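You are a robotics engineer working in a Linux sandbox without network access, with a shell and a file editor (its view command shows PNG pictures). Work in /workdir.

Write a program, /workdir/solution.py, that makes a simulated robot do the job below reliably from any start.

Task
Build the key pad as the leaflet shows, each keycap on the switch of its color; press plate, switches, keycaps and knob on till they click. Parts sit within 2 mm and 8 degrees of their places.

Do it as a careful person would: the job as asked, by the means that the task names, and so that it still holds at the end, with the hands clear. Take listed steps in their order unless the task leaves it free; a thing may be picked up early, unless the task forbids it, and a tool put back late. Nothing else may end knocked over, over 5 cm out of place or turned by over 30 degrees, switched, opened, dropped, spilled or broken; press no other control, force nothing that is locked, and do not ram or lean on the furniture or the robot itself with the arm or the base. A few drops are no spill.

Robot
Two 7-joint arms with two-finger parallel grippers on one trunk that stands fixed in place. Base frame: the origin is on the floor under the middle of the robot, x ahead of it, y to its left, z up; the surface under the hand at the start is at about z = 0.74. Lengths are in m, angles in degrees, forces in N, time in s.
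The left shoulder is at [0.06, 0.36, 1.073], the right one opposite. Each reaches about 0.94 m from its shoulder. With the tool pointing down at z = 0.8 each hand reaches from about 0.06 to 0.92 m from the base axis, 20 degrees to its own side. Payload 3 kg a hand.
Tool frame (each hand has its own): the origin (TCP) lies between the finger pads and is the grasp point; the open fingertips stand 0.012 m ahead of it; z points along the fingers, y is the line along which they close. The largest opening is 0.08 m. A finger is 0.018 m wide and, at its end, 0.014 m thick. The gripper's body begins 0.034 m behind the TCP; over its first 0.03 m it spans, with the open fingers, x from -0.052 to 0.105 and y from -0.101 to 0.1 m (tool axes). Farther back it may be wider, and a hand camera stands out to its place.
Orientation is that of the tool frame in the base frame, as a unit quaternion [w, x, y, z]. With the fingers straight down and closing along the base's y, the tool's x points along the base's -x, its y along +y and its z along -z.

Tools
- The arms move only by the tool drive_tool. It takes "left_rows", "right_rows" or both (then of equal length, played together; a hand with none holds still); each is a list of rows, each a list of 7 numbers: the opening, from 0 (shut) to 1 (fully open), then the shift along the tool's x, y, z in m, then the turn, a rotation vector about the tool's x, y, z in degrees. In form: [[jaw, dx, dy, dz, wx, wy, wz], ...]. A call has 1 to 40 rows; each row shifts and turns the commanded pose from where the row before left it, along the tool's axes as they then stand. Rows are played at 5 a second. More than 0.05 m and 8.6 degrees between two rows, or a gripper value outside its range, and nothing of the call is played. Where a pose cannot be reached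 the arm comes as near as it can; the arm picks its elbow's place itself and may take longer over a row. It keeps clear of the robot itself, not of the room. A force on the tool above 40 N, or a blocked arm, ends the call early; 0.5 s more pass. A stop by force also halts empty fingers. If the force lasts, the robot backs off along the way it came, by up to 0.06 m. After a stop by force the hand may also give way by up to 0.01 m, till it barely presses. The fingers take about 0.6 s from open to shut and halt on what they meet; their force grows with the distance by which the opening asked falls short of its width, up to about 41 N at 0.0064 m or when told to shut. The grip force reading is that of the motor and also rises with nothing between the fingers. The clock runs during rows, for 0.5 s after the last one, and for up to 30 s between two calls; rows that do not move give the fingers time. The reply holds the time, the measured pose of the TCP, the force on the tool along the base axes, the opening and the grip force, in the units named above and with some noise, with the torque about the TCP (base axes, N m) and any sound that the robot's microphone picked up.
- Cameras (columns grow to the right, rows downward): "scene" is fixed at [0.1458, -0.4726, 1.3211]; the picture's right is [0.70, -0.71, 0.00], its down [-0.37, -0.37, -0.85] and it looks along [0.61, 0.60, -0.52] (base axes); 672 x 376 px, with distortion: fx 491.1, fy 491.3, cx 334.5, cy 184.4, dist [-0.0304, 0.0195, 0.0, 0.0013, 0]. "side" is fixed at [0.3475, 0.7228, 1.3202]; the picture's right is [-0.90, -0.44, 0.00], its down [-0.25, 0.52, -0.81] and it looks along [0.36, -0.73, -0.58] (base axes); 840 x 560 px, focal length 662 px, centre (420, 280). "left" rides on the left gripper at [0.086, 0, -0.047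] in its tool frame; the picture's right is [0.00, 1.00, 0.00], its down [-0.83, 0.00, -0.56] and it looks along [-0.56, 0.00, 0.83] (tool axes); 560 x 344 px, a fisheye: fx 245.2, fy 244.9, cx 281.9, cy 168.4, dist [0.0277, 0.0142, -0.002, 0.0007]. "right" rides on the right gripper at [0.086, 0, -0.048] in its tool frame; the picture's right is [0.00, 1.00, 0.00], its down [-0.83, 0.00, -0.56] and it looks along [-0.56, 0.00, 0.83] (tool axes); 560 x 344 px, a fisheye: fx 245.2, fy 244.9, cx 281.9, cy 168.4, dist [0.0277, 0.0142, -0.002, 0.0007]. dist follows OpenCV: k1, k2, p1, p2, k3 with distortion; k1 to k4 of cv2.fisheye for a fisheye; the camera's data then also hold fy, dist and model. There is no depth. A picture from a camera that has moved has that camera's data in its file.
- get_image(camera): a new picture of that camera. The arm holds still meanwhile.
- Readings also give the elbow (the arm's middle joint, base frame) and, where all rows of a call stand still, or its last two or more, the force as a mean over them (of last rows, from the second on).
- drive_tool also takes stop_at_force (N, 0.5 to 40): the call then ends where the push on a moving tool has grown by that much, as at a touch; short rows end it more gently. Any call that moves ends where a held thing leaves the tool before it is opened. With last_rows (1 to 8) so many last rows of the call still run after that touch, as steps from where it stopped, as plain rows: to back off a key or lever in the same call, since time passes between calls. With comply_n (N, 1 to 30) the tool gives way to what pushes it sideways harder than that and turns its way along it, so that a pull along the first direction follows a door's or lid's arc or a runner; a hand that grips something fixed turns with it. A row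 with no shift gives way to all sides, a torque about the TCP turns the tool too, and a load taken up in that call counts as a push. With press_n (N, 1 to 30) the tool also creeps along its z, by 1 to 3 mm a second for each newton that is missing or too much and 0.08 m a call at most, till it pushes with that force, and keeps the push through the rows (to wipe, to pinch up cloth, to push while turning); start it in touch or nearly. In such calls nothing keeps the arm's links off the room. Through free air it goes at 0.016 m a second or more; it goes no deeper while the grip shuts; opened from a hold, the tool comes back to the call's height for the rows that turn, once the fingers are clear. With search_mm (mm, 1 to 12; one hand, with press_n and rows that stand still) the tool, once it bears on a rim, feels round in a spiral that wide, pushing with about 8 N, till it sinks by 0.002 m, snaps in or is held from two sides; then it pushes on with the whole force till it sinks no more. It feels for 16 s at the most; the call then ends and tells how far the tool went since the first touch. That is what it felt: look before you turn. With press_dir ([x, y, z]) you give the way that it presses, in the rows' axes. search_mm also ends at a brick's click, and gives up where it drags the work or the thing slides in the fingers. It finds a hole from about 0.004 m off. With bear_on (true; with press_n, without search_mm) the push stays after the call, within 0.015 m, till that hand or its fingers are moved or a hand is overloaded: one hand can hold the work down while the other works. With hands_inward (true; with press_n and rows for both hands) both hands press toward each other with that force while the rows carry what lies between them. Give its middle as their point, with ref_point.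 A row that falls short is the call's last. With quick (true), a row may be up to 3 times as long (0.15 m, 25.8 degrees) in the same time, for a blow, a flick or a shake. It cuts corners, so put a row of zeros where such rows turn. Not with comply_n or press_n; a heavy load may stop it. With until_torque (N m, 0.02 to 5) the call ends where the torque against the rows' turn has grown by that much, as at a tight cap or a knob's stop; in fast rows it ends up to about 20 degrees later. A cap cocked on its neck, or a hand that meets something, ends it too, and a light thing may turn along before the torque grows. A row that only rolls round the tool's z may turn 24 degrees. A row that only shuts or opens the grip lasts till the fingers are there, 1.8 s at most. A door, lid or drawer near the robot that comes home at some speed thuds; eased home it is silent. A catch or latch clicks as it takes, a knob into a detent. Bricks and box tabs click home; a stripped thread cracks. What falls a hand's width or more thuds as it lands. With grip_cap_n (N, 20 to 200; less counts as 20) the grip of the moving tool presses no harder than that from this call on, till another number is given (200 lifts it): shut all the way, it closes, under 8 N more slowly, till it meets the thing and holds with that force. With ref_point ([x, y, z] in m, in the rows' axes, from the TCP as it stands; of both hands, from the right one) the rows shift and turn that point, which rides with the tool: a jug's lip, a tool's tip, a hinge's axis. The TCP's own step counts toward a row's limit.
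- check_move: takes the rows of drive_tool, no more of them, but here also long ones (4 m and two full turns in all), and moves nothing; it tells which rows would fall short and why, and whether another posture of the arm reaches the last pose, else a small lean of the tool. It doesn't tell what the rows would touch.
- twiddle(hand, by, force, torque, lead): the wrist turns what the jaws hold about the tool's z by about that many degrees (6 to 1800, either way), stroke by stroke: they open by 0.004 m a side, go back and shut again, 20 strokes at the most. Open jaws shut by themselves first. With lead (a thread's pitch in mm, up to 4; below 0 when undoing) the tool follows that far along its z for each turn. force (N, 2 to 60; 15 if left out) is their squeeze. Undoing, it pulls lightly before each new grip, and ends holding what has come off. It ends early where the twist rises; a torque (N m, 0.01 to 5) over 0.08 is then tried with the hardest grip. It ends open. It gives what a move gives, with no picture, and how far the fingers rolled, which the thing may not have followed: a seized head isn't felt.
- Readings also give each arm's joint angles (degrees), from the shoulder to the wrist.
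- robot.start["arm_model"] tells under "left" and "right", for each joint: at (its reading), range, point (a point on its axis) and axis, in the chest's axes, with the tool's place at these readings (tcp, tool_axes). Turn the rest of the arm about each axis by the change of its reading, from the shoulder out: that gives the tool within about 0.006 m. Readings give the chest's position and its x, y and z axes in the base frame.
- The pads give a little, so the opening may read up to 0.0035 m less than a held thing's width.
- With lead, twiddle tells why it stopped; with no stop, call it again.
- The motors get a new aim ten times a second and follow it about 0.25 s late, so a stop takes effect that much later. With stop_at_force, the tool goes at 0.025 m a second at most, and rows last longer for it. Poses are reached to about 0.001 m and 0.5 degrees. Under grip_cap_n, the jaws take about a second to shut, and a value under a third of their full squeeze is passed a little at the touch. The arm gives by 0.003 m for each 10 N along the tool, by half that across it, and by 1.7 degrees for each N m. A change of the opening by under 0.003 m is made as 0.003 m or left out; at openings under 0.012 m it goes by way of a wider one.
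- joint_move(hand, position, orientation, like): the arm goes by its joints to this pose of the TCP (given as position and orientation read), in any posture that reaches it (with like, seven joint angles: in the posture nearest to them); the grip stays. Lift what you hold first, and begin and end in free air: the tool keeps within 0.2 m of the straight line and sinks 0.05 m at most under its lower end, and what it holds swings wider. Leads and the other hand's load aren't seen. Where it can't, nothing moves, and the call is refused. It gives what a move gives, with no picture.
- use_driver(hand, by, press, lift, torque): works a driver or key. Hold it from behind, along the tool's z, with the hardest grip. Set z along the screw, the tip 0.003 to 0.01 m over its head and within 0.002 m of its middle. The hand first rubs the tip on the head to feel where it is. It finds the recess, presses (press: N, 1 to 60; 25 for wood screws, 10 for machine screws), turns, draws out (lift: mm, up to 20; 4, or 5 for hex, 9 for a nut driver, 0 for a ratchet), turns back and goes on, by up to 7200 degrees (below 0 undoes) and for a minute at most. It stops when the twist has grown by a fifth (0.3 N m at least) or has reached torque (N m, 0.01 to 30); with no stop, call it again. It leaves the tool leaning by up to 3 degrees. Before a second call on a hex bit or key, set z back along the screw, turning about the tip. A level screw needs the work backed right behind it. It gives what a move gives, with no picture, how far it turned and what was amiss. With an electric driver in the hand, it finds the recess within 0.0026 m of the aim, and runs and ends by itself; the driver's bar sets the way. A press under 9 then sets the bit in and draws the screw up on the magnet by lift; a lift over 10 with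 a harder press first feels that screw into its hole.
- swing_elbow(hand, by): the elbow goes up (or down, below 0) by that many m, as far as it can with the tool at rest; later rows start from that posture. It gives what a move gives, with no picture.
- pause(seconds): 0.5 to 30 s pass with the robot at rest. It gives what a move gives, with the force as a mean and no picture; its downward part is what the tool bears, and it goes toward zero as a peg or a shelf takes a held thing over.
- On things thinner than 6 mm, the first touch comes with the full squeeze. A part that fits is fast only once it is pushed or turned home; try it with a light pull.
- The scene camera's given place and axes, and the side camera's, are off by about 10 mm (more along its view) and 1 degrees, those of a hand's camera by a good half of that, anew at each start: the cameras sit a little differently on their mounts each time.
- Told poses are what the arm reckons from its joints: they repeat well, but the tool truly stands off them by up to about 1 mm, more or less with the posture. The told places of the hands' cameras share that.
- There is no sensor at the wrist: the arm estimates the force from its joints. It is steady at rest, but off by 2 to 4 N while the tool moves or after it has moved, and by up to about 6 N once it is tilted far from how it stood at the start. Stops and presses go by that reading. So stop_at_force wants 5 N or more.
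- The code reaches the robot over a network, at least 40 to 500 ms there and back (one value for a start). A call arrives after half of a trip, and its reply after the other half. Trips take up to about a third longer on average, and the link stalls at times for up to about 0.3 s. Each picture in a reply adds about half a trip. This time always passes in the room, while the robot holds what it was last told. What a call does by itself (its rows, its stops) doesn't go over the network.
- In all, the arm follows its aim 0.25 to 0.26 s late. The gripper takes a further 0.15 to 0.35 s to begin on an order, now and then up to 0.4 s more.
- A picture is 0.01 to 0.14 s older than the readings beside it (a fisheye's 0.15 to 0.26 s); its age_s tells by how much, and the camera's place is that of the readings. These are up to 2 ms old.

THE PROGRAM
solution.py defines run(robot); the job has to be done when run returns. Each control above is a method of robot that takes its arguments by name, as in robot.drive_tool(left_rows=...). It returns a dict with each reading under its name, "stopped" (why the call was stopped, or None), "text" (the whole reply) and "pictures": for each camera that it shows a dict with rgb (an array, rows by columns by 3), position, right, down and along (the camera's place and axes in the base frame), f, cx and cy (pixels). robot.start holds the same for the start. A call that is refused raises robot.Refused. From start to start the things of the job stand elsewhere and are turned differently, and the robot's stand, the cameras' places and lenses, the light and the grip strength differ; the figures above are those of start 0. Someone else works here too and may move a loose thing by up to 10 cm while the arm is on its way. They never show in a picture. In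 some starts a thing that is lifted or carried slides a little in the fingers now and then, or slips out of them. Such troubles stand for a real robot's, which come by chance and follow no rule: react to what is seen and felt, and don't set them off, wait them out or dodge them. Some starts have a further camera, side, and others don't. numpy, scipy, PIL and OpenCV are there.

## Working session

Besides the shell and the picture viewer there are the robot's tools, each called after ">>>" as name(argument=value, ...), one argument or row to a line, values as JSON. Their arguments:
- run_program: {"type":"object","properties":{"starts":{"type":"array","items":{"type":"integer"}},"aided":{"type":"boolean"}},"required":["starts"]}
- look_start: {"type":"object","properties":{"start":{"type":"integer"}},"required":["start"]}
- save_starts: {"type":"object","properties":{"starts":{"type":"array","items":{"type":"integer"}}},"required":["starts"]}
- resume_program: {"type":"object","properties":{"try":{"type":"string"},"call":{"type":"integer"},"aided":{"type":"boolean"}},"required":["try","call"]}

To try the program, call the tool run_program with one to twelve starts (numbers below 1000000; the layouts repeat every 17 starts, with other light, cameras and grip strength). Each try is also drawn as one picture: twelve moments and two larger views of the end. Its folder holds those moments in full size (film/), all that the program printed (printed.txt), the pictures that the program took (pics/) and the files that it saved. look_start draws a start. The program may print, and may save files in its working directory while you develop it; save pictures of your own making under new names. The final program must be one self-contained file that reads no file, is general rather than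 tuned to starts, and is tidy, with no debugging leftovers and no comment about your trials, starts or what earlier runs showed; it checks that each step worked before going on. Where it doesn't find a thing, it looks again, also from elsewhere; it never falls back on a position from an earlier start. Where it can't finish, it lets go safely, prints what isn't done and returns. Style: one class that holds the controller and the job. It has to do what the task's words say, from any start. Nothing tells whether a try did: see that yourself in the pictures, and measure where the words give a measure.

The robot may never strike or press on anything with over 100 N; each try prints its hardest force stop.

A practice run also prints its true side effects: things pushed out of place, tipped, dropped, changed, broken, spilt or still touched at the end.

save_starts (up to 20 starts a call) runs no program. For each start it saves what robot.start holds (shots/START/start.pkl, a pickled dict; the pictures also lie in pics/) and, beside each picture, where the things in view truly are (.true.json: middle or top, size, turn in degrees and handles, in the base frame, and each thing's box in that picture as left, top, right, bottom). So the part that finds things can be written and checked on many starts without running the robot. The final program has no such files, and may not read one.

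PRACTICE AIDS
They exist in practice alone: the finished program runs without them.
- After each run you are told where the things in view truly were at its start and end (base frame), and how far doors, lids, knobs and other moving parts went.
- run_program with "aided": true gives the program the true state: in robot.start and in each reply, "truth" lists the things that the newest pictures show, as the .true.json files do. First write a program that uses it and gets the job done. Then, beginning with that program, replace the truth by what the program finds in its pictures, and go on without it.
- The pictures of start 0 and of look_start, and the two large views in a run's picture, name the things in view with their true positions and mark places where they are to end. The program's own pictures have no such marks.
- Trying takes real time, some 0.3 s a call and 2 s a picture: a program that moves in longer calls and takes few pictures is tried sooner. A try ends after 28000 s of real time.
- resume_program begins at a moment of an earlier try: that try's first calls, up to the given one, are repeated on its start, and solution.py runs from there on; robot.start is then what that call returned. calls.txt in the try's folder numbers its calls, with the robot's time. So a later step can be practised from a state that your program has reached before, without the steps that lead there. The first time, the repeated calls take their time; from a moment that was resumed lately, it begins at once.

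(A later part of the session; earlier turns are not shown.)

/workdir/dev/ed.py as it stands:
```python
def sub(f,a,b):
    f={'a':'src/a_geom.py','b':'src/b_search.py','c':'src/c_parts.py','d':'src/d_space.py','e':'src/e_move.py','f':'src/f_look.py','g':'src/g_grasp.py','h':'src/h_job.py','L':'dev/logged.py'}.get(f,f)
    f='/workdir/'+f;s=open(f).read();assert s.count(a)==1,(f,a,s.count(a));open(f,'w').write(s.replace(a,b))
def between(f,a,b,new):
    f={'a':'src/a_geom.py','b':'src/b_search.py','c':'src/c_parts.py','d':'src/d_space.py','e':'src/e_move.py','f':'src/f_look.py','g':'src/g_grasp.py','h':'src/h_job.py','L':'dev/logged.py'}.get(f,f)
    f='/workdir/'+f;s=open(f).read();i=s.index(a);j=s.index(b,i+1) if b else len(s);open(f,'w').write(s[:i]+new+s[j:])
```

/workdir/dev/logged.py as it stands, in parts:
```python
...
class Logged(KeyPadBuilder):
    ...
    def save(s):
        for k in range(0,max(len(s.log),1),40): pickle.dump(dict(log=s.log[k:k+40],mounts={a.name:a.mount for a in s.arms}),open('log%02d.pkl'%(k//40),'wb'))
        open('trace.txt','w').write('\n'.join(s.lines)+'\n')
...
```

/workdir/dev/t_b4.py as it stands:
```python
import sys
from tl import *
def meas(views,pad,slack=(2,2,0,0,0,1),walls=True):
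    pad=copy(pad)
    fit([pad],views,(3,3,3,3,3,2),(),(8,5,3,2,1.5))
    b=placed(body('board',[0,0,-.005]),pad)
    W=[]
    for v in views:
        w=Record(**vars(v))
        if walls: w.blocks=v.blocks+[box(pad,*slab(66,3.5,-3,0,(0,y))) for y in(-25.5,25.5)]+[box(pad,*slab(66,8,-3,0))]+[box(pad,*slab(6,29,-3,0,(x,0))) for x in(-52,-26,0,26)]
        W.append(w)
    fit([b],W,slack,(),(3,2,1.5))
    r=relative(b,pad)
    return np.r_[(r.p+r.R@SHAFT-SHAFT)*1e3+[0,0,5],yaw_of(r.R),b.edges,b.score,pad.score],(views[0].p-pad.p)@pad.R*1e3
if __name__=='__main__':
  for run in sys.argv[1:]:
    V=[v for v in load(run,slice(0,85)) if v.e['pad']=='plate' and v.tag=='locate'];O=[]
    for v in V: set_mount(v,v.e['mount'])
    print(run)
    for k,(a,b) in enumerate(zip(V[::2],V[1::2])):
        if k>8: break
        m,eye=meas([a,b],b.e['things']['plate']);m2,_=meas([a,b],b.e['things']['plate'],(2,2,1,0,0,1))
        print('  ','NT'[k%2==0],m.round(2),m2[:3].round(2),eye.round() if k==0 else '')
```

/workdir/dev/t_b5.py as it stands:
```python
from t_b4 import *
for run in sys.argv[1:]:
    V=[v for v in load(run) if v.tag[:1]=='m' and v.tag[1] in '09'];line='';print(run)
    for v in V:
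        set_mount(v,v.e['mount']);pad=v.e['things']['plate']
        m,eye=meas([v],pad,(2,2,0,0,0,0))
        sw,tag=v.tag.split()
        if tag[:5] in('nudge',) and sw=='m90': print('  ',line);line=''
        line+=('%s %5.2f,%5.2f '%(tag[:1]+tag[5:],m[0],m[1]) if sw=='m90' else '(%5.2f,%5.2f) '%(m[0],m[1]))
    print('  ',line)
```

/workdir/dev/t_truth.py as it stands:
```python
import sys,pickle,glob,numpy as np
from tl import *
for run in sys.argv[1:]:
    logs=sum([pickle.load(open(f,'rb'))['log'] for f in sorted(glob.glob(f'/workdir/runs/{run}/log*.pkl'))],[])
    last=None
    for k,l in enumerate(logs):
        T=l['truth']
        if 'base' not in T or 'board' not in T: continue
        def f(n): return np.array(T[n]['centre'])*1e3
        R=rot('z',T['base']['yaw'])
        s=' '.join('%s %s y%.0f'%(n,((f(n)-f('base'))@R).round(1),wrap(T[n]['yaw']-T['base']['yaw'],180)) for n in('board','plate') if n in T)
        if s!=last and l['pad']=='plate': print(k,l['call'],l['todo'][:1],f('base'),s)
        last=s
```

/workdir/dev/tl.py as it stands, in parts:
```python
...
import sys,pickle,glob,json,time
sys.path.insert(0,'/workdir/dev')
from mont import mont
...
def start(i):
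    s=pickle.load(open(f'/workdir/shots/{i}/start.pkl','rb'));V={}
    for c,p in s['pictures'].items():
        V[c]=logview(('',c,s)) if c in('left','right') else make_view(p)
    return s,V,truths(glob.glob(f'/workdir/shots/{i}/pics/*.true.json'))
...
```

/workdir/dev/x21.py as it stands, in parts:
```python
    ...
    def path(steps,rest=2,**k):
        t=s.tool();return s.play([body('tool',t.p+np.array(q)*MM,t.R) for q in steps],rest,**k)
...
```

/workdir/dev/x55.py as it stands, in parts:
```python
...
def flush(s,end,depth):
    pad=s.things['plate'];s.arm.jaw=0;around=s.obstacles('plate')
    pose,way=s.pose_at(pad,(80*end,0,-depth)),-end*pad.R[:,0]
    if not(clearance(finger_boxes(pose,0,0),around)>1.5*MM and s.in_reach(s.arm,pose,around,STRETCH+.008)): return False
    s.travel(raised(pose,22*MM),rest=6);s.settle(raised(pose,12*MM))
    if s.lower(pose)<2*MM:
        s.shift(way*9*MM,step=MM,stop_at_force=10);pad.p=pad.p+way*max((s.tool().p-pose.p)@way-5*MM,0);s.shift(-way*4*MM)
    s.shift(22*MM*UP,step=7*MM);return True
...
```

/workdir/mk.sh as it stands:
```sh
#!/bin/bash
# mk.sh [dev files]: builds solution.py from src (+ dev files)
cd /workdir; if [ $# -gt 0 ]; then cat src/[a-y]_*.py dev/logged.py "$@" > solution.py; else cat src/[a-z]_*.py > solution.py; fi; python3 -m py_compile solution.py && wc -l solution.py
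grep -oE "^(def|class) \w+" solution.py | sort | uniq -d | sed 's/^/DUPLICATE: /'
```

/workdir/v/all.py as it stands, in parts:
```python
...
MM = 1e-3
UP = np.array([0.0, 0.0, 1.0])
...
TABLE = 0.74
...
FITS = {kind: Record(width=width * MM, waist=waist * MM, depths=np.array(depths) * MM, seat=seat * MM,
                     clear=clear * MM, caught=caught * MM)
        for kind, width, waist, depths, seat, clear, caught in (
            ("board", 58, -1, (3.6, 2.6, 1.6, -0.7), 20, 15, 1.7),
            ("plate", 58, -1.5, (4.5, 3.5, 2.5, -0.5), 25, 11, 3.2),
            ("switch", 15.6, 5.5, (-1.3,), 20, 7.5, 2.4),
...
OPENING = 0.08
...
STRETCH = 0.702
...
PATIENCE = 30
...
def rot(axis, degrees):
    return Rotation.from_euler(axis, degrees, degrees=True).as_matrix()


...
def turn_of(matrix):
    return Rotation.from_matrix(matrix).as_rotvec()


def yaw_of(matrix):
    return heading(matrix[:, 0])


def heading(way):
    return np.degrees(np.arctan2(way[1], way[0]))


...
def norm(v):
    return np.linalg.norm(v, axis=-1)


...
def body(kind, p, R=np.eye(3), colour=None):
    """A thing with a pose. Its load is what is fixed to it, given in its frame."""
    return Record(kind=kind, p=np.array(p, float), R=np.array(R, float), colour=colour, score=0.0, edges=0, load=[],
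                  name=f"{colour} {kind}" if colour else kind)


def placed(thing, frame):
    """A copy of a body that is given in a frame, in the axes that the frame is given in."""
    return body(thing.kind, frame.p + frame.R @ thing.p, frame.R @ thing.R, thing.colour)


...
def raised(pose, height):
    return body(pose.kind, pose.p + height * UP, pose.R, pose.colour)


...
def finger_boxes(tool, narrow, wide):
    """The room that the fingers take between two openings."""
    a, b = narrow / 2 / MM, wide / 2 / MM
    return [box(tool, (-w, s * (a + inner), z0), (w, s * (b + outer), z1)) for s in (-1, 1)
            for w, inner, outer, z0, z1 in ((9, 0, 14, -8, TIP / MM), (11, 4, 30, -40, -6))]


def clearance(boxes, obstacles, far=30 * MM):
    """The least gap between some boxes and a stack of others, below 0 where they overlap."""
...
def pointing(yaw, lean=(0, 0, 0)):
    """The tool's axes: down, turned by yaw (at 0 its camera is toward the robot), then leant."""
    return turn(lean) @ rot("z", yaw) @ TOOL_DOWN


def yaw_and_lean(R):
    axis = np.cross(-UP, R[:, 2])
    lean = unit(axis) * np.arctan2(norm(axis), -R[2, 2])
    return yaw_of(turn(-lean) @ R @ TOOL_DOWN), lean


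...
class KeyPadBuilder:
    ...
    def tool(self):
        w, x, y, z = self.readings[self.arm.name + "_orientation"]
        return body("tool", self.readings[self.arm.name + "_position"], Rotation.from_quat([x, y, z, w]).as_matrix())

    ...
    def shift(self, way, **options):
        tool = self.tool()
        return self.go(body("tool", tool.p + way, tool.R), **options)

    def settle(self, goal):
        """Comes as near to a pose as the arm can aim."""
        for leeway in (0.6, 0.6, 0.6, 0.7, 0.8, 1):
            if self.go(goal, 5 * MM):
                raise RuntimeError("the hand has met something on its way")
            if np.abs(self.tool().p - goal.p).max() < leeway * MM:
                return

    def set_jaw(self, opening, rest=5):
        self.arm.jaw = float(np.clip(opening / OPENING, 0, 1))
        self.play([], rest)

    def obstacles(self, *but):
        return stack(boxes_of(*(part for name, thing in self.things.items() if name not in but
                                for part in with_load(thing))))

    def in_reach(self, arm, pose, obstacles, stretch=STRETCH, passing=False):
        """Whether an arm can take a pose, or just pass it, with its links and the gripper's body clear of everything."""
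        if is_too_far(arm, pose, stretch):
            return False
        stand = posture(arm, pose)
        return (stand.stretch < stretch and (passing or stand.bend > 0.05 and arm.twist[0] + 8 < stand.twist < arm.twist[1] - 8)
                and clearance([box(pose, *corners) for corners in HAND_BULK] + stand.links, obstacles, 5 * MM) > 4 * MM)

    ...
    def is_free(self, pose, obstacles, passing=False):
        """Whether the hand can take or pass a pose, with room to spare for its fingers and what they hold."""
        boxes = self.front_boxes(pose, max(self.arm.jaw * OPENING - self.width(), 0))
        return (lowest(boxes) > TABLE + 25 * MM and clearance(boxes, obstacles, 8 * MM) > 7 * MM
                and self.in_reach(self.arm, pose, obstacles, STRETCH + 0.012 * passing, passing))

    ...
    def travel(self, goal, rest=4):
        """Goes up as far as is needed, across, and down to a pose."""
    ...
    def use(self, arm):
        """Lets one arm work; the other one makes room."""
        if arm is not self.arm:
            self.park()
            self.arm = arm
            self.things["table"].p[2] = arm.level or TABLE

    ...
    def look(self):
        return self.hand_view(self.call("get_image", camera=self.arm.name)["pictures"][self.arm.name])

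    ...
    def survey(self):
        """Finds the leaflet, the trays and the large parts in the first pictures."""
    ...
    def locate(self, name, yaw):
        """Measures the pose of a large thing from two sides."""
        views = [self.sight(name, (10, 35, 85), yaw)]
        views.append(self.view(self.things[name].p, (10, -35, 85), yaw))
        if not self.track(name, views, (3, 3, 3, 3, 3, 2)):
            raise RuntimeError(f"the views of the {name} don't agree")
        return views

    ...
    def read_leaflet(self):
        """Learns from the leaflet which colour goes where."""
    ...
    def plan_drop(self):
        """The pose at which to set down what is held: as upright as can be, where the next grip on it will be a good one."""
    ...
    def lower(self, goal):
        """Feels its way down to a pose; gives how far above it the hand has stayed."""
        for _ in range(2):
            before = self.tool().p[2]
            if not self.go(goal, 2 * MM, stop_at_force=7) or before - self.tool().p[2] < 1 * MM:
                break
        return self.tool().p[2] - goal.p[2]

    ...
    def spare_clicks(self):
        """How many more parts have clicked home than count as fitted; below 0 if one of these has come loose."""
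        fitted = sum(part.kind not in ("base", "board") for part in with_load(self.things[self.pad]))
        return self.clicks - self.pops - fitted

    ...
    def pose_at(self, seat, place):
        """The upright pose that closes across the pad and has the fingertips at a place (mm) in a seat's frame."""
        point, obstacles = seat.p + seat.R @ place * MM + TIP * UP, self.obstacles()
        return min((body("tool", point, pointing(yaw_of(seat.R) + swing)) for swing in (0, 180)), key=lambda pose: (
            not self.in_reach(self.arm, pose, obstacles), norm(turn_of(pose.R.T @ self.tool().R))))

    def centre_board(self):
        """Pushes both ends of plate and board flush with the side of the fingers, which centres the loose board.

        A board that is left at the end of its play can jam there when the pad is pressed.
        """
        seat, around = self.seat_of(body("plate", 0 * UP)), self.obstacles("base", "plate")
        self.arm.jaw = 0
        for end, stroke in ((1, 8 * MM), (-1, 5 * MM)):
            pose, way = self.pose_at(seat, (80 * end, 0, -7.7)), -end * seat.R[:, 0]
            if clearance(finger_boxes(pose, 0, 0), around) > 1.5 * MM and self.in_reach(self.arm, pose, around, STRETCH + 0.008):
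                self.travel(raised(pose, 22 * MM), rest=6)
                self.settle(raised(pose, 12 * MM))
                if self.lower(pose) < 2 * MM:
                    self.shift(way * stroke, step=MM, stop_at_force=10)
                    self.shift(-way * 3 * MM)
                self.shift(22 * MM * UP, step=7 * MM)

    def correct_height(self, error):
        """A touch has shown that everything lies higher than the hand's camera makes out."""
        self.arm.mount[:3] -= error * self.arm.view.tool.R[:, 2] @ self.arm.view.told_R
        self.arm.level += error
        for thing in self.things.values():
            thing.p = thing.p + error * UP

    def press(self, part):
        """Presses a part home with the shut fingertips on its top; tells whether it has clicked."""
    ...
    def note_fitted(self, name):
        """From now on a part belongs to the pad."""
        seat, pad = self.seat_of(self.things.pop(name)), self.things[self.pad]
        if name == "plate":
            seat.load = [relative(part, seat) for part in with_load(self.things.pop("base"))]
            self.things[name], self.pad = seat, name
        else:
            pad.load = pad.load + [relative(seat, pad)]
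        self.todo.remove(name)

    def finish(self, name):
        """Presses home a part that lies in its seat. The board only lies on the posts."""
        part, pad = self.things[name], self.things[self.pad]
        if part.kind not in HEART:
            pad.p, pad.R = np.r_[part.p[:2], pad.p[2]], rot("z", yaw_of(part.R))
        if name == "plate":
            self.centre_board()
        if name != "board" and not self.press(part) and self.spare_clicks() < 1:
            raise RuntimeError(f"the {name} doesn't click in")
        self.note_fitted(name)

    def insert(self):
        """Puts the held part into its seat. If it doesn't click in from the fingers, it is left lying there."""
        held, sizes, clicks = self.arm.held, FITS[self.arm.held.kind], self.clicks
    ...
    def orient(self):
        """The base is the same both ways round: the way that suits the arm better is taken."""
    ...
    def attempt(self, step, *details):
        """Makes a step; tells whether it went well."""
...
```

```bash
cd /workdir
cat > v/e1.py <<'E'
import sys;sys.path.insert(0,'/workdir/dev')
from ed import *
between('g','    def centre_board','    def correct_height','''    def centre_board(self):
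        """Centres the loose board under the plate: their long edges are pinched, then their ends are pushed flush.

        A board that is left at the end of its play can jam there when the pad is pressed.
        """
        pad, around, width = self.things["plate"], self.obstacles("plate"), FITS["plate"].width
        for x, opening in ((-44, width + 12 * MM), (44, width + 12 * MM), (80, 0), (-80, 0)):
            pose, way = self.pose_at(pad, (x, 0, -7.7)), -np.sign(x) * pad.R[:, 0]
            if (clearance(finger_boxes(pose, opening, opening), around) < 1.5 * MM
                    or not self.in_reach(self.arm, pose, around, STRETCH + 0.008)):
                continue
            self.arm.jaw = opening / OPENING
            self.travel(raised(pose, 24 * MM), rest=6)
            self.settle(raised(pose, 12 * MM))
            beside = self.lower(pose) < 2 * MM
            if beside and opening:
                self.set_jaw(width - 3 * MM, 4)
                self.set_jaw(opening, 4)
            elif beside:
                self.shift(9 * MM * way, step=MM, stop_at_force=10)
                pad.p = pad.p + max((self.tool().p - pose.p) @ way - 5 * MM, 0) * way
                self.shift(-4 * MM * way)
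            self.shift(24 * MM * UP, step=7 * MM)

''')
sub('g','''        if name == "plate":
            self.centre_board()
        if name != "board" and not self.press(part) and self.spare_clicks() < 1:
            raise RuntimeError(f"the {name} doesn't click in")
        self.note_fitted(name)
''','''        if name != "board" and not self.press(part) and self.spare_clicks() < 1:
            raise RuntimeError(f"the {name} doesn't click in")
        self.note_fitted(name)
        if name == "plate":
            self.centre_board()
''')
E
python v/e1.py; ls runs/039*/; sed -n 1,40p runs/039_start2/printed.txt | cut -c1-160; grep -l "knob" dev/x*.py; cat dev/x25.py
```

```text
runs/039_start11/:
calls.txt
film
film.png
log00.pkl
pics
printed.txt
solution.py
trace.txt

runs/039_start13/:
calls.txt
film
film.png
log00.pkl
pics
printed.txt
solution.py
trace.txt

runs/039_start2/:
calls.txt
film
film.png
log00.pkl
pics
printed.txt
solution.py
trace.txt

runs/039_start6/:
calls.txt
film
film.png
log00.pkl
log01.pkl
pics
printed.txt
solution.py
trace.txt
lying 25 [0.663, -0.095, 0.754] 88 114.0 axis [0.95 0.32 0.  ]
    knob [655.03 -99.23 754.42] yaw -156.2 tilt 92.7 score 0.79
over 36 [0.659, -0.104, 0.752] 180 11.0 axis [0. 0. 1.]
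calls 111 t 257.5
dev/x1.py
dev/x16.py
dev/x18.py
dev/x22.py
dev/x24.py
dev/x31.py
dev/x_base.py
def run(robot):
    s=Logged(robot);s.survey();out=[]
    for arm in (s.builder,s.helper):
        s.use(arm)
        for p,yaw in (((0.72,0.0,0.80),-20*arm.side),((0.6,0.3*arm.side,0.9),0)):
            s.arm.jaw=0.3
            for pose in (body('tool',[*p[:2],1.08],pointing(yaw)),body('tool',[*p[:2],p[2]+.04],pointing(yaw))):
                s.play(between(arm,s.tool(),pose,.03,7),4)
            for cam in ('scene','side'):
                if cam in robot.start['pictures']: out.append((arm.name,s.tool(),dict(s.readings),s.call('get_image',camera=cam)['pictures'][cam]))
            s.play(between(arm,s.tool(),body('tool',[*p[:2],1.08],pointing(yaw)),.03,7),1)
    pickle.dump((out,s.things),open('arm.pkl','wb'))
```

```bash
cd /workdir; cat dev/x31.py; cat > dev/x56.py <<'E'
def boff(s):
    T=s.truth;return (np.array(T['board']['centre'])-T['base']['centre'])@rot('z',T['board']['yaw'])*1e3
def shot(s,tag):
    s.arm.jaw=0;s.locate('plate',heading(s.things['plate'].p-s.arm.shoulder))
    for sw in(90,0):
        pad=s.things['plate'];P=pad.p+pad.R@np.array([-13,0,0])*MM;ob=s.obstacles()
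        poses=[body('tool',P-pointing(yaw_of(pad.R)+sw+k)@np.array([50,0,38])*MM,pointing(yaw_of(pad.R)+sw+k)) for k in(0,180)]
        pose=min(poses,key=lambda p:(not s.is_free(p,ob),norm(turn_of(p.R.T@s.tool().R))))
        if s.is_free(pose,ob): s.travel(pose);s.tag='m%d %s'%(sw,tag);s.look()
def run(robot):
    s=Logged(robot);s.cap=700;c=np.random.default_rng(int(robot.start['left_position'][0]*1e6))
    try:
        s.survey();any(s.attempt(s.prepare) for _ in range(3));s.read_leaflet();s.orient()
        s.todo=["board","plate","knob"]
        while 'plate' in s.todo and s.robot.n<250: s.attempt(s.advance,s.todo[0])
        shot(s,'first')
        while not s.arm.held and s.robot.n<350: s.attempt(s.advance,'knob')
        # tip it over
        pose=s.plan_drop();ob=s.obstacles()
        for lean in(46,-35,40):
            p=body('tool',pose.p+28*MM*UP,pointing(yaw_and_lean(pose.R)[0])@rot('y',lean))
            if s.is_free(p,ob): break
        s.travel(p);s.shift(-c.uniform(8,16)*MM*UP);held=placed(s.arm.held,s.tool());s.arm.held=None;s.set_jaw(.04);s.shift(30*MM*UP)
        s.things['knob']=body('knob',[*held.p[:2],TABLE+3*MM]);s.look();n0=s.robot.n;tilts=[]
        while s.todo and s.spent['knob']<PATIENCE:
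            s.spent['knob']+=1;s.attempt(s.advance,'knob');tilts.append(int(s.truth['knob']['tilt']))
        print('lean',lean,'tilts',tilts,'calls',s.robot.n-n0,s.todo)
        if not s.todo: s.use(s.builder);shot(s,'last')
    except KeyError as e: print('ABORT',e) if 'repeats' in str(e) else traceback.print_exc(limit=-3)
    except Exception: traceback.print_exc(limit=-2)
    finally: s.save()
E
./mk.sh dev/x56.py
```

```text
def gather(s,tag):
    s.say('#',tag);p=heart(s.things['knob']);s.arm.jaw=.45;yaw=heading(p-s.arm.shoulder)
    for sw in (0,-s.arm.side*70):
        for at in ((50,45,50),(25,-40,50)): s.tag=tag;s.view(p,at,yaw+sw)
    for at,sw in (((10,50,130),0),((10,-50,130),0),((10,0,130),-90*s.arm.side)): s.view(p+[.03,.02,0],at,yaw+sw)
    T=s.truth['knob'];print(tag,len(s.log),T['centre'],T['tilt'],T['yaw'],'axis',s.things['knob'].R[:,2]);return T
def flip(s):
    k=s.things['knob'];h=heart(k);k.R=k.R@rot('x',180);k.p=h-k.R[:,2]*HEART['knob']
def regrasp(s):
    g=s.plan_grip('knob',[s.arm]);k=s.things['knob'];s.pick('knob',g,[]);s.arm.held.chances=0;s.set_down()
def run(robot):
    s=Logged(robot)
    try:
        s.survey();s.prepare();s.read_leaflet();s.orient();s.todo=['knob']
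        s.hunt('knob');g=s.plan_grip('knob',s.arms)
        if not g.square:
            s.take('knob');s.set_down()
        s.use(s.builder);s.inspect('knob',heading(s.things['knob'].p-s.arm.shoulder))
        flip(s);regrasp(s)
        for tag in ('lying','over'):
            s.view(heart(s.things['knob']),(25,-40,80));T=s.truth['knob'];k=s.things['knob'];a=k.R[:,2].copy()
            if tag=='lying': k.R=rot('z',heading(a))@rot('y',90)
            else: k.R=np.eye(3)
            k.p=np.array(T['centre'])-[0,0,.001]-k.R[:,2]*HEART['knob']
            gather(s,tag)
            if tag=='lying':
                V=[s.view(heart(k),at) for at in ((50,45,50),(25,-40,50))];fit([k],V,(2,2,2,3,3,10),(),(6,4,3,2));show(k)
                regrasp(s)
    except Exception: traceback.print_exc(limit=-3)
    finally: s.save();print('calls',s.robot.n,'t',s.readings['t'])
2025 solution.py
```

>>> run_program(
  starts=[20,21,24,26,35,3,13,16],
  aided=true,
)

```text
start 20: the program ran to its end; ended at 633 s after 328 calls; force stops 0; side effects: none; picture: runs/077_start20/film.png
truly, at the start (base frame, m): pad base middle [0.72, 0.118, 0.754], turned -87.0 degrees; pad circuit board middle [0.746, 0.308, 0.768], turned -92.0 degrees; switch plate middle [0.651, 0.312, 0.757], turned -92.0 degrees; red switch middle [0.607, -0.064, 0.752], turned 87.0 degrees; yellow switch middle [0.615, -0.125, 0.752], turned -90.0 degrees; blue switch middle [0.658, -0.161, 0.752], turned -8.0 degrees; green switch middle [0.646, -0.045, 0.752], turned -38.0 degrees; orange switch middle [0.684, 0.009, 0.748], turned 90.0 degrees; purple switch middle [0.615, -0.081, 0.752], turned -90.0 degrees; red keycap middle [0.608, -0.156, 0.749], turned -7.0 degrees; yellow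 keycap middle [0.685, -0.082, 0.749], turned 14.0 degrees; blue keycap middle [0.739, -0.026, 0.749], turned 11.0 degrees; green keycap middle [0.722, -0.096, 0.749], turned 85.0 degrees; orange keycap middle [0.677, -0.126, 0.749], turned -29.0 degrees; purple keycap middle [0.68, -0.045, 0.749], turned -165.0 degrees; volume knob middle [0.733, -0.162, 0.752], turned 115.0 degrees
truly, at the end (base frame, m): pad base middle [0.719, 0.118, 0.754], turned -87.0 degrees; pad circuit board middle [0.719, 0.117, 0.769], turned -88.0 degrees; switch plate middle [0.719, 0.118, 0.763], turned -87.0 degrees; red switch middle [0.607, -0.064, 0.752], turned 87.0 degrees; yellow switch middle [0.615, -0.125, 0.752], turned -90.0 degrees; blue switch middle [0.658, -0.161, 0.752], turned -8.0 degrees; green switch middle [0.646, -0.045, 0.752], turned -38.0 degrees; orange switch middle [0.684, 0.009, 0.748], turned 90.0 degrees; purple switch middle [0.615, -0.081, 0.752], turned -90.0 degrees; red keycap middle [0.608, -0.156, 0.749], turned -7.0 degrees; yellow keycap middle [0.685, -0.082, 0.749], turned 14.0 degrees; blue keycap middle [0.739, -0.026, 0.749], turned 11.0 degrees; green keycap middle [0.722, -0.096, 0.749], turned 85.0 degrees; orange keycap middle [0.677, -0.126, 0.749], turned -29.0 degrees; purple keycap middle [0.68, -0.045, 0.749], turned -165.0 degrees; volume knob middle [0.721, 0.071, 0.777], turned 179.0 degrees
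lean -35 tilts [90, 0, 0, 0] calls 62 []

start 21: the program ran to its end; ended at 534 s after 274 calls; force stops 0; side effects: pad board is still touched; picture: runs/077_start21/film.png
truly, at the start (base frame, m): pad base middle [0.637, -0.224, 0.754], turned 172.0 degrees; pad circuit board middle [0.61, -0.404, 0.768], turned 89.0 degrees; switch plate middle [0.705, -0.405, 0.757], turned 89.0 degrees; red switch middle [0.75, -0.026, 0.752], turned -5.0 degrees; yellow switch middle [0.735, 0.025, 0.752], turned 90.0 degrees; blue switch middle [0.703, -0.002, 0.752], turned 122.0 degrees; green switch middle [0.735, -0.063, 0.752], turned 90.0 degrees; orange switch middle [0.774, -0.098, 0.748], turned -127.0 degrees; purple switch middle [0.593, 0.073, 0.752], turned 162.0 degrees; red keycap middle [0.663, 0.003, 0.749], turned -123.0 degrees; yellow keycap middle [0.717, 0.071, 0.749], turned -1.0 degrees; blue keycap middle [0.645, 0.07, 0.749], turned 163.0 degrees; green keycap middle [0.678, -0.036, 0.749], turned 24.0 degrees; orange keycap middle [0.604, 0.037, 0.749], turned -150.0 degrees; purple keycap middle [0.741, -0.109, 0.745], turned -85.0 degrees; volume knob middle [0.601, -0.024, 0.752], turned -14.0 degrees
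truly, at the end (base frame, m): pad base middle [0.709, -0.262, 0.822], turned 130.0 degrees; pad circuit board middle [0.711, -0.266, 0.837], turned -50.0 degrees; switch plate middle [0.779, -0.227, 0.741], turned 53.0 degrees; red switch middle [0.75, -0.026, 0.752], turned -5.0 degrees; yellow switch middle [0.735, 0.025, 0.752], turned 90.0 degrees; blue switch middle [0.706, 0.018, 0.752], turned 108.0 degrees; green switch middle [0.735, -0.063, 0.752], turned 90.0 degrees; orange switch middle [0.774, -0.098, 0.748], turned -127.0 degrees; purple switch middle [0.593, 0.073, 0.752], turned 162.0 degrees; red keycap middle [0.663, 0.003, 0.749], turned -123.0 degrees; yellow keycap middle [0.717, 0.071, 0.749], turned -1.0 degrees; blue keycap middle [0.645, 0.07, 0.749], turned 163.0 degrees; green keycap middle [0.677, -0.036, 0.749], turned 23.0 degrees; orange keycap middle [0.604, 0.037, 0.749], turned -150.0 degrees; purple keycap middle [0.741, -0.109, 0.745], turned -85.0 degrees; volume knob middle [0.601, -0.022, 0.752], turned -13.0 degrees
115 plate doesn't go in.
183 base is not to be seen.
235 base is not to be seen.
Traceback (most recent call last):
  File "solution.py", line 1134, in locate
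    views = [self.sight(name, (10, 35, 85), yaw)]
             ~~~~~~~~~~^^^^^^^^^^^^^^^^^^^^^^^^^
  File "solution.py", line 1130, in sight
    raise RuntimeError(f"the {name} is not to be seen")
RuntimeError: the plate is not to be seen

start 24: the program ran to its end; ended at 563 s after 294 calls; force stops 0; side effects: none; picture: runs/077_start24/film.png
truly, at the start (base frame, m): pad base middle [0.696, -0.146, 0.754], turned -29.0 degrees; pad circuit board middle [0.647, -0.447, 0.764], turned -102.0 degrees; switch plate middle [0.755, -0.365, 0.757], turned 90.0 degrees; red switch middle [0.793, 0.121, 0.752], turned 40.0 degrees; yellow switch middle [0.597, 0.064, 0.748], turned -180.0 degrees; blue switch middle [0.68, 0.039, 0.752], turned 72.0 degrees; green switch middle [0.769, 0.027, 0.752], turned 81.0 degrees; orange switch middle [0.758, -0.027, 0.752], turned 150.0 degrees; purple switch middle [0.661, 0.074, 0.752], turned 9.0 degrees; red keycap middle [0.801, 0.071, 0.749], turned -103.0 degrees; yellow keycap middle [0.586, -0.054, 0.745], turned -156.0 degrees; blue keycap middle [0.719, 0.029, 0.749], turned -69.0 degrees; green keycap middle [0.732, 0.069, 0.749], turned 25.0 degrees; orange keycap middle [0.654, 0.114, 0.749], turned 109.0 degrees; purple keycap middle [0.683, -0.03, 0.749], turned -179.0 degrees; volume knob middle [0.748, 0.119, 0.752], turned -161.0 degrees
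truly, at the end (base frame, m): pad base middle [0.695, -0.146, 0.754], turned -29.0 degrees; pad circuit board middle [0.696, -0.146, 0.77], turned -29.0 degrees; switch plate middle [0.695, -0.146, 0.763], turned -29.0 degrees; red switch middle [0.793, 0.121, 0.752], turned 40.0 degrees; yellow switch middle [0.597, 0.064, 0.748], turned -180.0 degrees; blue switch middle [0.68, 0.039, 0.752], turned 72.0 degrees; green switch middle [0.769, 0.027, 0.752], turned 81.0 degrees; orange switch middle [0.758, -0.027, 0.752], turned 150.0 degrees; purple switch middle [0.661, 0.074, 0.752], turned 9.0 degrees; red keycap middle [0.801, 0.071, 0.749], turned -103.0 degrees; yellow keycap middle [0.586, -0.054, 0.745], turned -156.0 degrees; blue keycap middle [0.719, 0.029, 0.749], turned -69.0 degrees; green keycap middle [0.732, 0.069, 0.749], turned 25.0 degrees; orange keycap middle [0.654, 0.114, 0.749], turned 109.0 degrees; purple keycap middle [0.683, -0.03, 0.749], turned -179.0 degrees; volume knob middle [0.736, -0.168, 0.778], turned -161.0 degrees
lean -35 tilts [0, 0] calls 39 []

start 26: the program ran to its end; ended at 315 s after 173 calls; force stops 0; side effects: pad knob is still touched; picture: runs/077_start26/film.png
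truly, at the start (base frame, m): pad base middle [0.714, -0.223, 0.754], turned -90.0 degrees; pad circuit board middle [0.667, -0.479, 0.767], turned 55.0 degrees; switch plate middle [0.758, -0.416, 0.757], turned 89.0 degrees; red switch middle [0.737, -0.019, 0.752], turned 90.0 degrees; yellow switch middle [0.642, 0.055, 0.752], turned -91.0 degrees; blue switch middle [0.78, -0.017, 0.752], turned 8.0 degrees; green switch middle [0.73, 0.014, 0.752], turned 70.0 degrees; orange switch middle [0.826, 0.077, 0.749], turned 54.0 degrees; purple switch middle [0.746, 0.07, 0.752], turned 141.0 degrees; red keycap middle [0.686, -0.019, 0.749], turned 90.0 degrees; yellow keycap middle [0.768, 0.021, 0.749], turned 92.0 degrees; blue keycap middle [0.638, -0.063, 0.749], turned 90.0 degrees; green keycap middle [0.791, -0.078, 0.749], turned 23.0 degrees; orange keycap middle [0.686, 0.025, 0.749], turned 90.0 degrees; purple keycap middle [0.725, -0.08, 0.749], turned 62.0 degrees; volume knob middle [0.71, 0.063, 0.752], turned 90.0 degrees
truly, at the end (base frame, m): pad base middle [0.715, -0.222, 0.754], turned -90.0 degrees; pad circuit board middle [0.715, -0.222, 0.77], turned 90.0 degrees; switch plate middle [0.715, -0.222, 0.763], turned 90.0 degrees; red switch middle [0.737, -0.019, 0.752], turned 90.0 degrees; yellow switch middle [0.642, 0.055, 0.752], turned -91.0 degrees; blue switch middle [0.78, -0.017, 0.752], turned 8.0 degrees; green switch middle [0.73, 0.014, 0.752], turned 70.0 degrees; orange switch middle [0.826, 0.077, 0.749], turned 54.0 degrees; purple switch middle [0.746, 0.07, 0.752], turned 141.0 degrees; red keycap middle [0.686, -0.019, 0.749], turned 90.0 degrees; yellow keycap middle [0.768, 0.021, 0.749], turned 92.0 degrees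; blue keycap middle [0.638, -0.063, 0.749], turned 90.0 degrees; green keycap middle [0.791, -0.078, 0.749], turned 23.0 degrees; orange keycap middle [0.686, 0.025, 0.749], turned 90.0 degrees; purple keycap middle [0.725, -0.08, 0.749], turned 62.0 degrees; volume knob middle [0.71, 0.063, 0.776], turned 90.0 degrees
64 Trouble: a finger has met something beside the plate.
Traceback (most recent call last):
  File "solution.py", line 2017, in run
    s.travel(p);s.shift(-c.uniform(8,16)*MM*UP);held=placed(s.arm.held,s.tool());s.arm.held=None;s.set_jaw(.04);s.shift(30*MM*UP)
    ~~~~~~~~^^^
  File "solution.py", line 1015, in travel
    raise RuntimeError("there is no free way for the hand")
RuntimeError: there is no free way for the hand

start 35: the program ran to its end; ended at 677 s after 306 calls; force stops 0; side effects: none; picture: runs/077_start35/film.png
truly, at the start (base frame, m): pad base middle [0.735, -0.081, 0.754], turned -10.0 degrees; pad circuit board middle [0.626, -0.395, 0.765], turned 86.0 degrees; switch plate middle [0.745, -0.33, 0.757], turned 86.0 degrees; red switch middle [0.722, 0.029, 0.752], turned 130.0 degrees; yellow switch middle [0.8, 0.136, 0.752], turned 57.0 degrees; blue switch middle [0.748, 0.153, 0.752], turned -152.0 degrees; green switch middle [0.785, 0.037, 0.752], turned 90.0 degrees; orange switch middle [0.791, 0.172, 0.752], turned 42.0 degrees; purple switch middle [0.785, 0.081, 0.752], turned 90.0 degrees; red keycap middle [0.699, 0.084, 0.749], turned 31.0 degrees; yellow keycap middle [0.638, 0.125, 0.749], turned 90.0 degrees; blue keycap middle [0.638, 0.037, 0.749], turned 90.0 degrees; green keycap middle [0.638, 0.081, 0.749], turned 90.0 degrees; orange keycap middle [0.631, 0.165, 0.749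], turned 70.0 degrees; purple keycap middle [0.73, -0.005, 0.745], turned -93.0 degrees; volume knob middle [0.698, 0.153, 0.752], turned 107.0 degrees
truly, at the end (base frame, m): pad base middle [0.738, -0.082, 0.754], turned -10.0 degrees; pad circuit board middle [0.738, -0.081, 0.77], turned -10.0 degrees; switch plate middle [0.738, -0.082, 0.763], turned -10.0 degrees; red switch middle [0.722, 0.029, 0.752], turned 130.0 degrees; yellow switch middle [0.8, 0.136, 0.752], turned 57.0 degrees; blue switch middle [0.748, 0.153, 0.752], turned -152.0 degrees; green switch middle [0.785, 0.037, 0.752], turned 90.0 degrees; orange switch middle [0.791, 0.172, 0.752], turned 42.0 degrees; purple switch middle [0.785, 0.081, 0.752], turned 90.0 degrees; red keycap middle [0.699, 0.084, 0.749], turned 31.0 degrees; yellow keycap middle [0.638, 0.125, 0.749], turned 90.0 degrees; blue keycap middle [0.638, 0.037, 0.749], turned 90.0 degrees; green keycap middle [0.638, 0.081, 0.749], turned 90.0 degrees; orange keycap middle [0.631, 0.165, 0.749], turned 70.0 degrees; purple keycap middle [0.73, -0.005, 0.745], turned -93.0 degrees; volume knob middle [0.784, -0.089, 0.778], turned -65.0 degrees
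lean -35 tilts [90, 0, 0, 0] calls 56 []

start 3: the program ran to its end; ended at 1138 s after 443 calls; force stops 0; side effects: none; picture: runs/077_start3/film.png
truly, at the start (base frame, m): pad base middle [0.72, 0.118, 0.754], turned -87.0 degrees; pad circuit board middle [0.746, 0.308, 0.768], turned -92.0 degrees; switch plate middle [0.651, 0.312, 0.757], turned -92.0 degrees; red switch middle [0.607, -0.064, 0.752], turned 87.0 degrees; yellow switch middle [0.615, -0.125, 0.752], turned -90.0 degrees; blue switch middle [0.658, -0.161, 0.752], turned -8.0 degrees; green switch middle [0.646, -0.045, 0.752], turned -38.0 degrees; orange switch middle [0.684, 0.009, 0.748], turned 90.0 degrees; purple switch middle [0.615, -0.081, 0.752], turned -90.0 degrees; red keycap middle [0.608, -0.156, 0.749], turned -7.0 degrees; yellow keycap middle [0.685, -0.082, 0.749], turned 14.0 degrees; blue keycap middle [0.739, -0.026, 0.749], turned 11.0 degrees; green keycap middle [0.722, -0.096, 0.749], turned 85.0 degrees; orange keycap middle [0.677, -0.126, 0.749], turned -29.0 degrees; purple keycap middle [0.68, -0.045, 0.749], turned -165.0 degrees; volume knob middle [0.733, -0.162, 0.752], turned 115.0 degrees
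truly, at the end (base frame, m): pad base middle [0.721, 0.118, 0.754], turned -87.0 degrees; pad circuit board middle [0.721, 0.119, 0.77], turned -87.0 degrees; switch plate middle [0.721, 0.118, 0.763], turned -87.0 degrees; red switch middle [0.606, -0.063, 0.752], turned 86.0 degrees; yellow switch middle [0.614, -0.124, 0.752], turned -90.0 degrees; blue switch middle [0.657, -0.16, 0.752], turned -8.0 degrees; green switch middle [0.645, -0.044, 0.752], turned -38.0 degrees; orange switch middle [0.682, 0.01, 0.748], turned 91.0 degrees; purple switch middle [0.612, 0.038, 0.748], turned -93.0 degrees; red keycap middle [0.607, -0.155, 0.749], turned -8.0 degrees; yellow keycap middle [0.684, -0.081, 0.749], turned 14.0 degrees; blue keycap middle [0.738, -0.026, 0.749], turned 11.0 degrees; green keycap middle [0.721, -0.096, 0.749], turned 85.0 degrees; orange keycap middle [0.676, -0.125, 0.749], turned -29.0 degrees; purple keycap middle [0.679, -0.044, 0.749], turned -165.0 degrees; volume knob middle [0.724, 0.073, 0.778], turned -61.0 degrees
69 Trouble: it is not plain to see how the plate is held.
lean 40 tilts [90, 90, 90, 90, 90, 90, 90, 123, 180, 90, 90, 0, 0, 0] calls 197 []

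start 13: the program ran to its end; ended at 474 s after 249 calls; force stops 0; side effects: none; picture: runs/077_start13/film.png
truly, at the start (base frame, m): pad base middle [0.698, -0.241, 0.754], turned 159.0 degrees; pad circuit board middle [0.651, -0.433, 0.766], turned 173.0 degrees; switch plate middle [0.759, -0.415, 0.757], turned 91.0 degrees; red switch middle [0.789, -0.028, 0.752], turned 178.0 degrees; yellow switch middle [0.785, 0.025, 0.752], turned 90.0 degrees; blue switch middle [0.598, -0.101, 0.748], turned -38.0 degrees; green switch middle [0.696, -0.013, 0.752], turned -177.0 degrees; orange switch middle [0.755, -0.068, 0.752], turned -66.0 degrees; purple switch middle [0.748, 0.069, 0.752], turned 2.0 degrees; red keycap middle [0.638, -0.026, 0.749], turned 72.0 degrees; yellow keycap middle [0.625, 0.057, 0.749], turned -94.0 degrees; blue keycap middle [0.638, -0.063, 0.749], turned 90.0 degrees; green keycap middle [0.79, 0.061, 0.749], turned -155.0 degrees; orange keycap middle [0.797, -0.072, 0.749], turned -21.0 degrees; purple keycap middle [0.686, -0.063, 0.749], turned 90.0 degrees; volume knob middle [0.749, -0.021, 0.752], turned -176.0 degrees
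truly, at the end (base frame, m): pad base middle [0.699, -0.241, 0.754], turned 159.0 degrees; pad circuit board middle [0.699, -0.241, 0.77], turned -21.0 degrees; switch plate middle [0.699, -0.241, 0.763], turned -21.0 degrees; red switch middle [0.789, -0.028, 0.752], turned 178.0 degrees; yellow switch middle [0.785, 0.025, 0.752], turned 90.0 degrees; blue switch middle [0.598, -0.101, 0.748], turned -38.0 degrees; green switch middle [0.696, -0.013, 0.752], turned -177.0 degrees; orange switch middle [0.755, -0.068, 0.752], turned -66.0 degrees; purple switch middle [0.748, 0.069, 0.752], turned 2.0 degrees; red keycap middle [0.638, -0.026, 0.749], turned 72.0 degrees; yellow keycap middle [0.625, 0.057, 0.749], turned -94.0 degrees; blue keycap middle [0.638, -0.063, 0.749], turned 90.0 degrees; green keycap middle [0.79, 0.061, 0.749], turned -155.0 degrees; orange keycap middle [0.797, -0.072, 0.749], turned -21.0 degrees; purple keycap middle [0.686, -0.063, 0.749], turned 90.0 degrees; volume knob middle [0.742, -0.258, 0.778], turned 99.0 degrees
lean -35 tilts [0, 0] calls 38 []

start 16: the program ran to its end; ended at 334 s after 169 calls; force stops 0; side effects: pad knob is still touched; picture: runs/077_start16/film.png
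truly, at the start (base frame, m): pad base middle [0.669, -0.141, 0.754], turned -172.0 degrees; pad circuit board middle [0.592, -0.442, 0.765], turned 26.0 degrees; switch plate middle [0.703, -0.368, 0.757], turned 87.0 degrees; red switch middle [0.657, 0.069, 0.752], turned -11.0 degrees; yellow switch middle [0.545, 0.089, 0.749], turned -105.0 degrees; blue switch middle [0.739, 0.032, 0.752], turned 36.0 degrees; green switch middle [0.622, 0.117, 0.752], turned -77.0 degrees; orange switch middle [0.701, -0.025, 0.752], turned -42.0 degrees; purple switch middle [0.718, 0.145, 0.749], turned 106.0 degrees; red keycap middle [0.603, 0.065, 0.749], turned -5.0 degrees; yellow keycap middle [0.741, 0.077, 0.749], turned 21.0 degrees; blue keycap middle [0.631, 0.025, 0.749], turned -61.0 degrees; green keycap middle [0.64, -0.028, 0.749], turned -38.0 degrees; orange keycap middle [0.658, 0.119, 0.749], turned 72.0 degrees; purple keycap middle [0.545, 0.011, 0.745], turned -1.0 degrees; volume knob middle [0.695, 0.078, 0.752], turned -107.0 degrees
truly, at the end (base frame, m): pad base middle [0.67, -0.143, 0.754], turned -173.0 degrees; pad circuit board middle [0.67, -0.143, 0.77], turned -173.0 degrees; switch plate middle [0.67, -0.143, 0.763], turned -173.0 degrees; red switch middle [0.657, 0.069, 0.752], turned -11.0 degrees; yellow switch middle [0.545, 0.09, 0.749], turned -104.0 degrees; blue switch middle [0.739, 0.032, 0.752], turned 36.0 degrees; green switch middle [0.622, 0.117, 0.752], turned -77.0 degrees; orange switch middle [0.701, -0.025, 0.752], turned -42.0 degrees; purple switch middle [0.718, 0.145, 0.749], turned 106.0 degrees; red keycap middle [0.603, 0.065, 0.749], turned -5.0 degrees; yellow keycap middle [0.741, 0.077, 0.749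], turned 21.0 degrees; blue keycap middle [0.631, 0.025, 0.749], turned -61.0 degrees; green keycap middle [0.64, -0.028, 0.749], turned -38.0 degrees; orange keycap middle [0.658, 0.119, 0.749], turned 72.0 degrees; purple keycap middle [0.545, 0.011, 0.745], turned -1.0 degrees; volume knob middle [0.696, 0.077, 0.777], turned -107.0 degrees
Traceback (most recent call last):
  File "solution.py", line 2017, in run
    s.travel(p);s.shift(-c.uniform(8,16)*MM*UP);held=placed(s.arm.held,s.tool());s.arm.held=None;s.set_jaw(.04);s.shift(30*MM*UP)
    ~~~~~~~~^^^
  File "solution.py", line 1015, in travel
    raise RuntimeError("there is no free way for the hand")
RuntimeError: there is no free way for the hand
```

```bash
cd /workdir; cd dev; python t_truth.py 077_start20; python t_b5.py $(cd ../runs; ls -d 077*) 2>&1 | cut -c1-150; cd ..; grep -n "pop\|snap" runs/077_start20/trace.txt; n=$(grep -n "> centre_board" runs/077_start20/trace.txt | cut -d: -f1); sed -n $((n-8)),$((n+45))p runs/077_start20/trace.txt | cut -c1-150
```

```text
25 147 ['knob'] [720. 117. 754.] board [ 2.  -0.1 15. ] y0 plate [0. 0. 9.] y0
59 320 [] [719. 118. 754.] board [ 1.  -0.1 15. ] y-1 plate [0. 0. 9.] y0
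077_start13
   f  0.05,-0.11 ( 0.00, 0.06) l  0.66, 0.19 ( 0.46, 0.35) 
077_start16
   f  0.19, 0.09 ( 0.26,-0.05) 
077_start20
   f  1.59,-0.56 ( 0.01, 0.03) l  1.53,-0.60 (-0.29, 0.25) 
077_start21
   
077_start24
   f  0.16,-0.40 ( 0.08,-0.12) l  0.51, 0.12 ( 0.65, 0.38) 
077_start26
   f  0.11, 0.15 ( 0.30, 0.00) 
077_start3
   f  0.20,-0.10 ( 0.09, 0.11) l -0.31, 0.27 (-0.01, 0.50) 
077_start35
   f  0.47,-0.32 ( 0.32,-0.14) l  0.51, 0.11 ( 0.64, 0.43) 
159: 114   25   180         . l 1 [720.4 116.6 777.3] F [-4.6  0.6 30.8] w0.0 ['heard: snap'] 
461: 314   59   611     . l 1 [720.6  70.5 786.9] F [ 2.2 -3.6 23.5] w19.2 ['heard: snap'] 
 112   25   178         . l 1 [720.6 116.5 777.7] F [-0.9  0.8 26.8] w0.0  
 113   25   179         . l 1 [720.6 116.5 777.6] F [-1.9  1.2 28.7] w0.0  
 114   25   180         . l 1 [720.4 116.6 777.3] F [-4.6  0.6 30.8] w0.0 ['heard: snap'] 
 115   25   182         . l 5 [720.2 116.8 777.3] F [ 1.6 -1.5  2.9] w0.0  
 115   25   182       < push  True  (0.1s)
 115   25   182       > correct_height [0.0007692]
 116   25   184       . l 5 [720.3 116.9 804.9] F [0.  0.4 0.3] w0.0  
 116   25   184     < press  True  (0.1s)
 116   25   184     > centre_board []
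 117   25   186       . l 3 [717.1 160.4 793. ] F [-1.2  0.8 -0.1] w70.2  
 118   25   188       . l 3 [718.3 160.6 782.4] F [-1.   1.1  0.1] w70.2  
 119   25   189       . l 1 [716.9 160.6 781.4] F [-0.6  0.8  0.5] w70.2  
 120   25   190       . l 1 [718.4 160.7 781.3] F [-0.7  0.6  0.4] w70.2  
 121   25   192       . l 1 [717.3 160.9 781. ] F [-1.   0.9 -0. ] w70.2  
 122   25   194       . l 6 [717.4 160.8 770. ] F [-1.1  0.8  0.6] w70.2  
 123   25   196       . l 0 [717.3 160.9 770.1] F [-1.4  1.   0.6] w57.7  
 124   25   197       . l 0 [717.3 160.8 770.1] F [-1.2  0.9  0.5] w69.7  
 125   25   199       . l 4 [717.5 161.  794.4] F [0.3 0.3 1. ] w69.7  
 126   25   201       . l 4 [722.2  72.4 793.8] F [-0.6 -0.2 -0.8] w69.7  
 127   25   203       . l 3 [721.9  72.6 781.8] F [ 0.4 -0.8  0.5] w69.7  
 128   25   205       . l 7 [721.9  72.4 769.4] F [0.2 0.  1. ] w69.7  
 129   25   207       . l 0 [721.9  72.4 769.6] F [-0.  -0.4  1.3] w57.7  
 130   25   209       . l 0 [721.9  72.4 769.5] F [-0.2 -0.4  1.2] w69.7  
 131   25   211       . l 4 [721.9  72.1 793.6] F [-0.5  0.  -1.1] w69.7  
 132   25   213       . l 3 [724.4  36.3 794. ] F [ 0.8  0.9 -0.7] w0.0  
 133   25   214       . l 3 [724.7  38.  781.5] F [-0.5 -0.7  0.3] w0.0  
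 134   25   216       . l 1 [724.3  36.5 781.3] F [-0.3 -0.3  0.5] w0.0  
 135   25   218       . l 7 [724.4  36.6 769.9] F [-0.7  0.6  0.5] w0.0  
 136   25   221       . l 10 [723.9  43.6 770.6] F [-0.5 -4.6 -0.3] w0.0  
 137   25   222       . l 1 [724.3  41.8 769.8] F [-0.7 -0.3  0. ] w0.0  
 138   25   224       . l 4 [724.   42.1 793.9] F [-0.1  0.5  0.3] w0.0  
 139   25   228       . l 10 [715.1 198.1 793.4] F [0.3 0.3 0.1] w0.0  
 140   25   229       . l 3 [715.7 198.1 782.1] F [-0.3 -0.3  1. ] w0.0  
 141   25   232       . l 7 [715.5 198.1 767.9] F [-0.1 -2.1  1.9] w0.0  
 142   25   235       . l 10 [717.1 191.7 768.8] F [-0.6  4.   1.6] w0.0  
 143   25   236       . l 1 [716.8 193.3 768.4] F [ 0.  -0.8  0.5] w0.0  
 144   25   238       . l 4 [716.7 193.5 792.5] F [0.3 0.3 0.3] w0.0  
 144   25   238 > locate [plate, -20.24]
 145   25   241   . l 12 [717.7  79.7 879.6] F [-0.5 -1.   0.2] w0.0  
 146   25   242   . l 2 [717.2  80.5 850.7] F [-0.1 -0.1  0.4] w0.0  
 147   26   242   < match plate <plate [718.84 116.37 765.65] y-87.1 t0.2 s1.00>  (0.1s)
 148   26   244   . l 3 [740.6 146.3 850.5] F [-0.3 -0.4 -0.4] w0.0  
 149   27   244   < track plate True <plate [718.77 116.41 765.45] y-87.1 t0.2 s0.99> (0.0s)
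 149   27   244 < locate   <plate [718.77 116.41 765.45] y-87.1 t0.2 s0.99> (0.1s)
 150   27   247 . l 5 [768.1 131.7 803.4] F [-1.2 -0.3  1. ] w0.0  
 152   28   251 . l 15 [720.1  79.4 833.1] F [0.7 0.3 0.5] w0.0  
 153   28   252 . l 2 [721.2  79.5 803.3] F [ 0.1 -0.2  1. ] w0.0  
 154   29   252 > hunt [knob]
 155   29   257   . l 19 [ 558.4  520.  1109.9] F [-0.5 -0.5  0.5] w0.0  
 156   29   258   . l 2 [ 560.3  519.3 1079.8] F [-1.4  0.7 -0.1] w0.0  
 156   29   258   > calibrate [right tray]
 157   29   262     . r 15 [ 673.8 -106.3  900.9] F [0.1 0.4 0.4] w80.1  
 158   30   262     < match right tray <tray [ 689.39 -100.69  739.22] y-0.1 t0.2 s0.98>  (0.1s)
 159   30   265     . r 4 [708.8 -83.5 854. ] F [-0.7 -1.4  0.4] w80.1  
```

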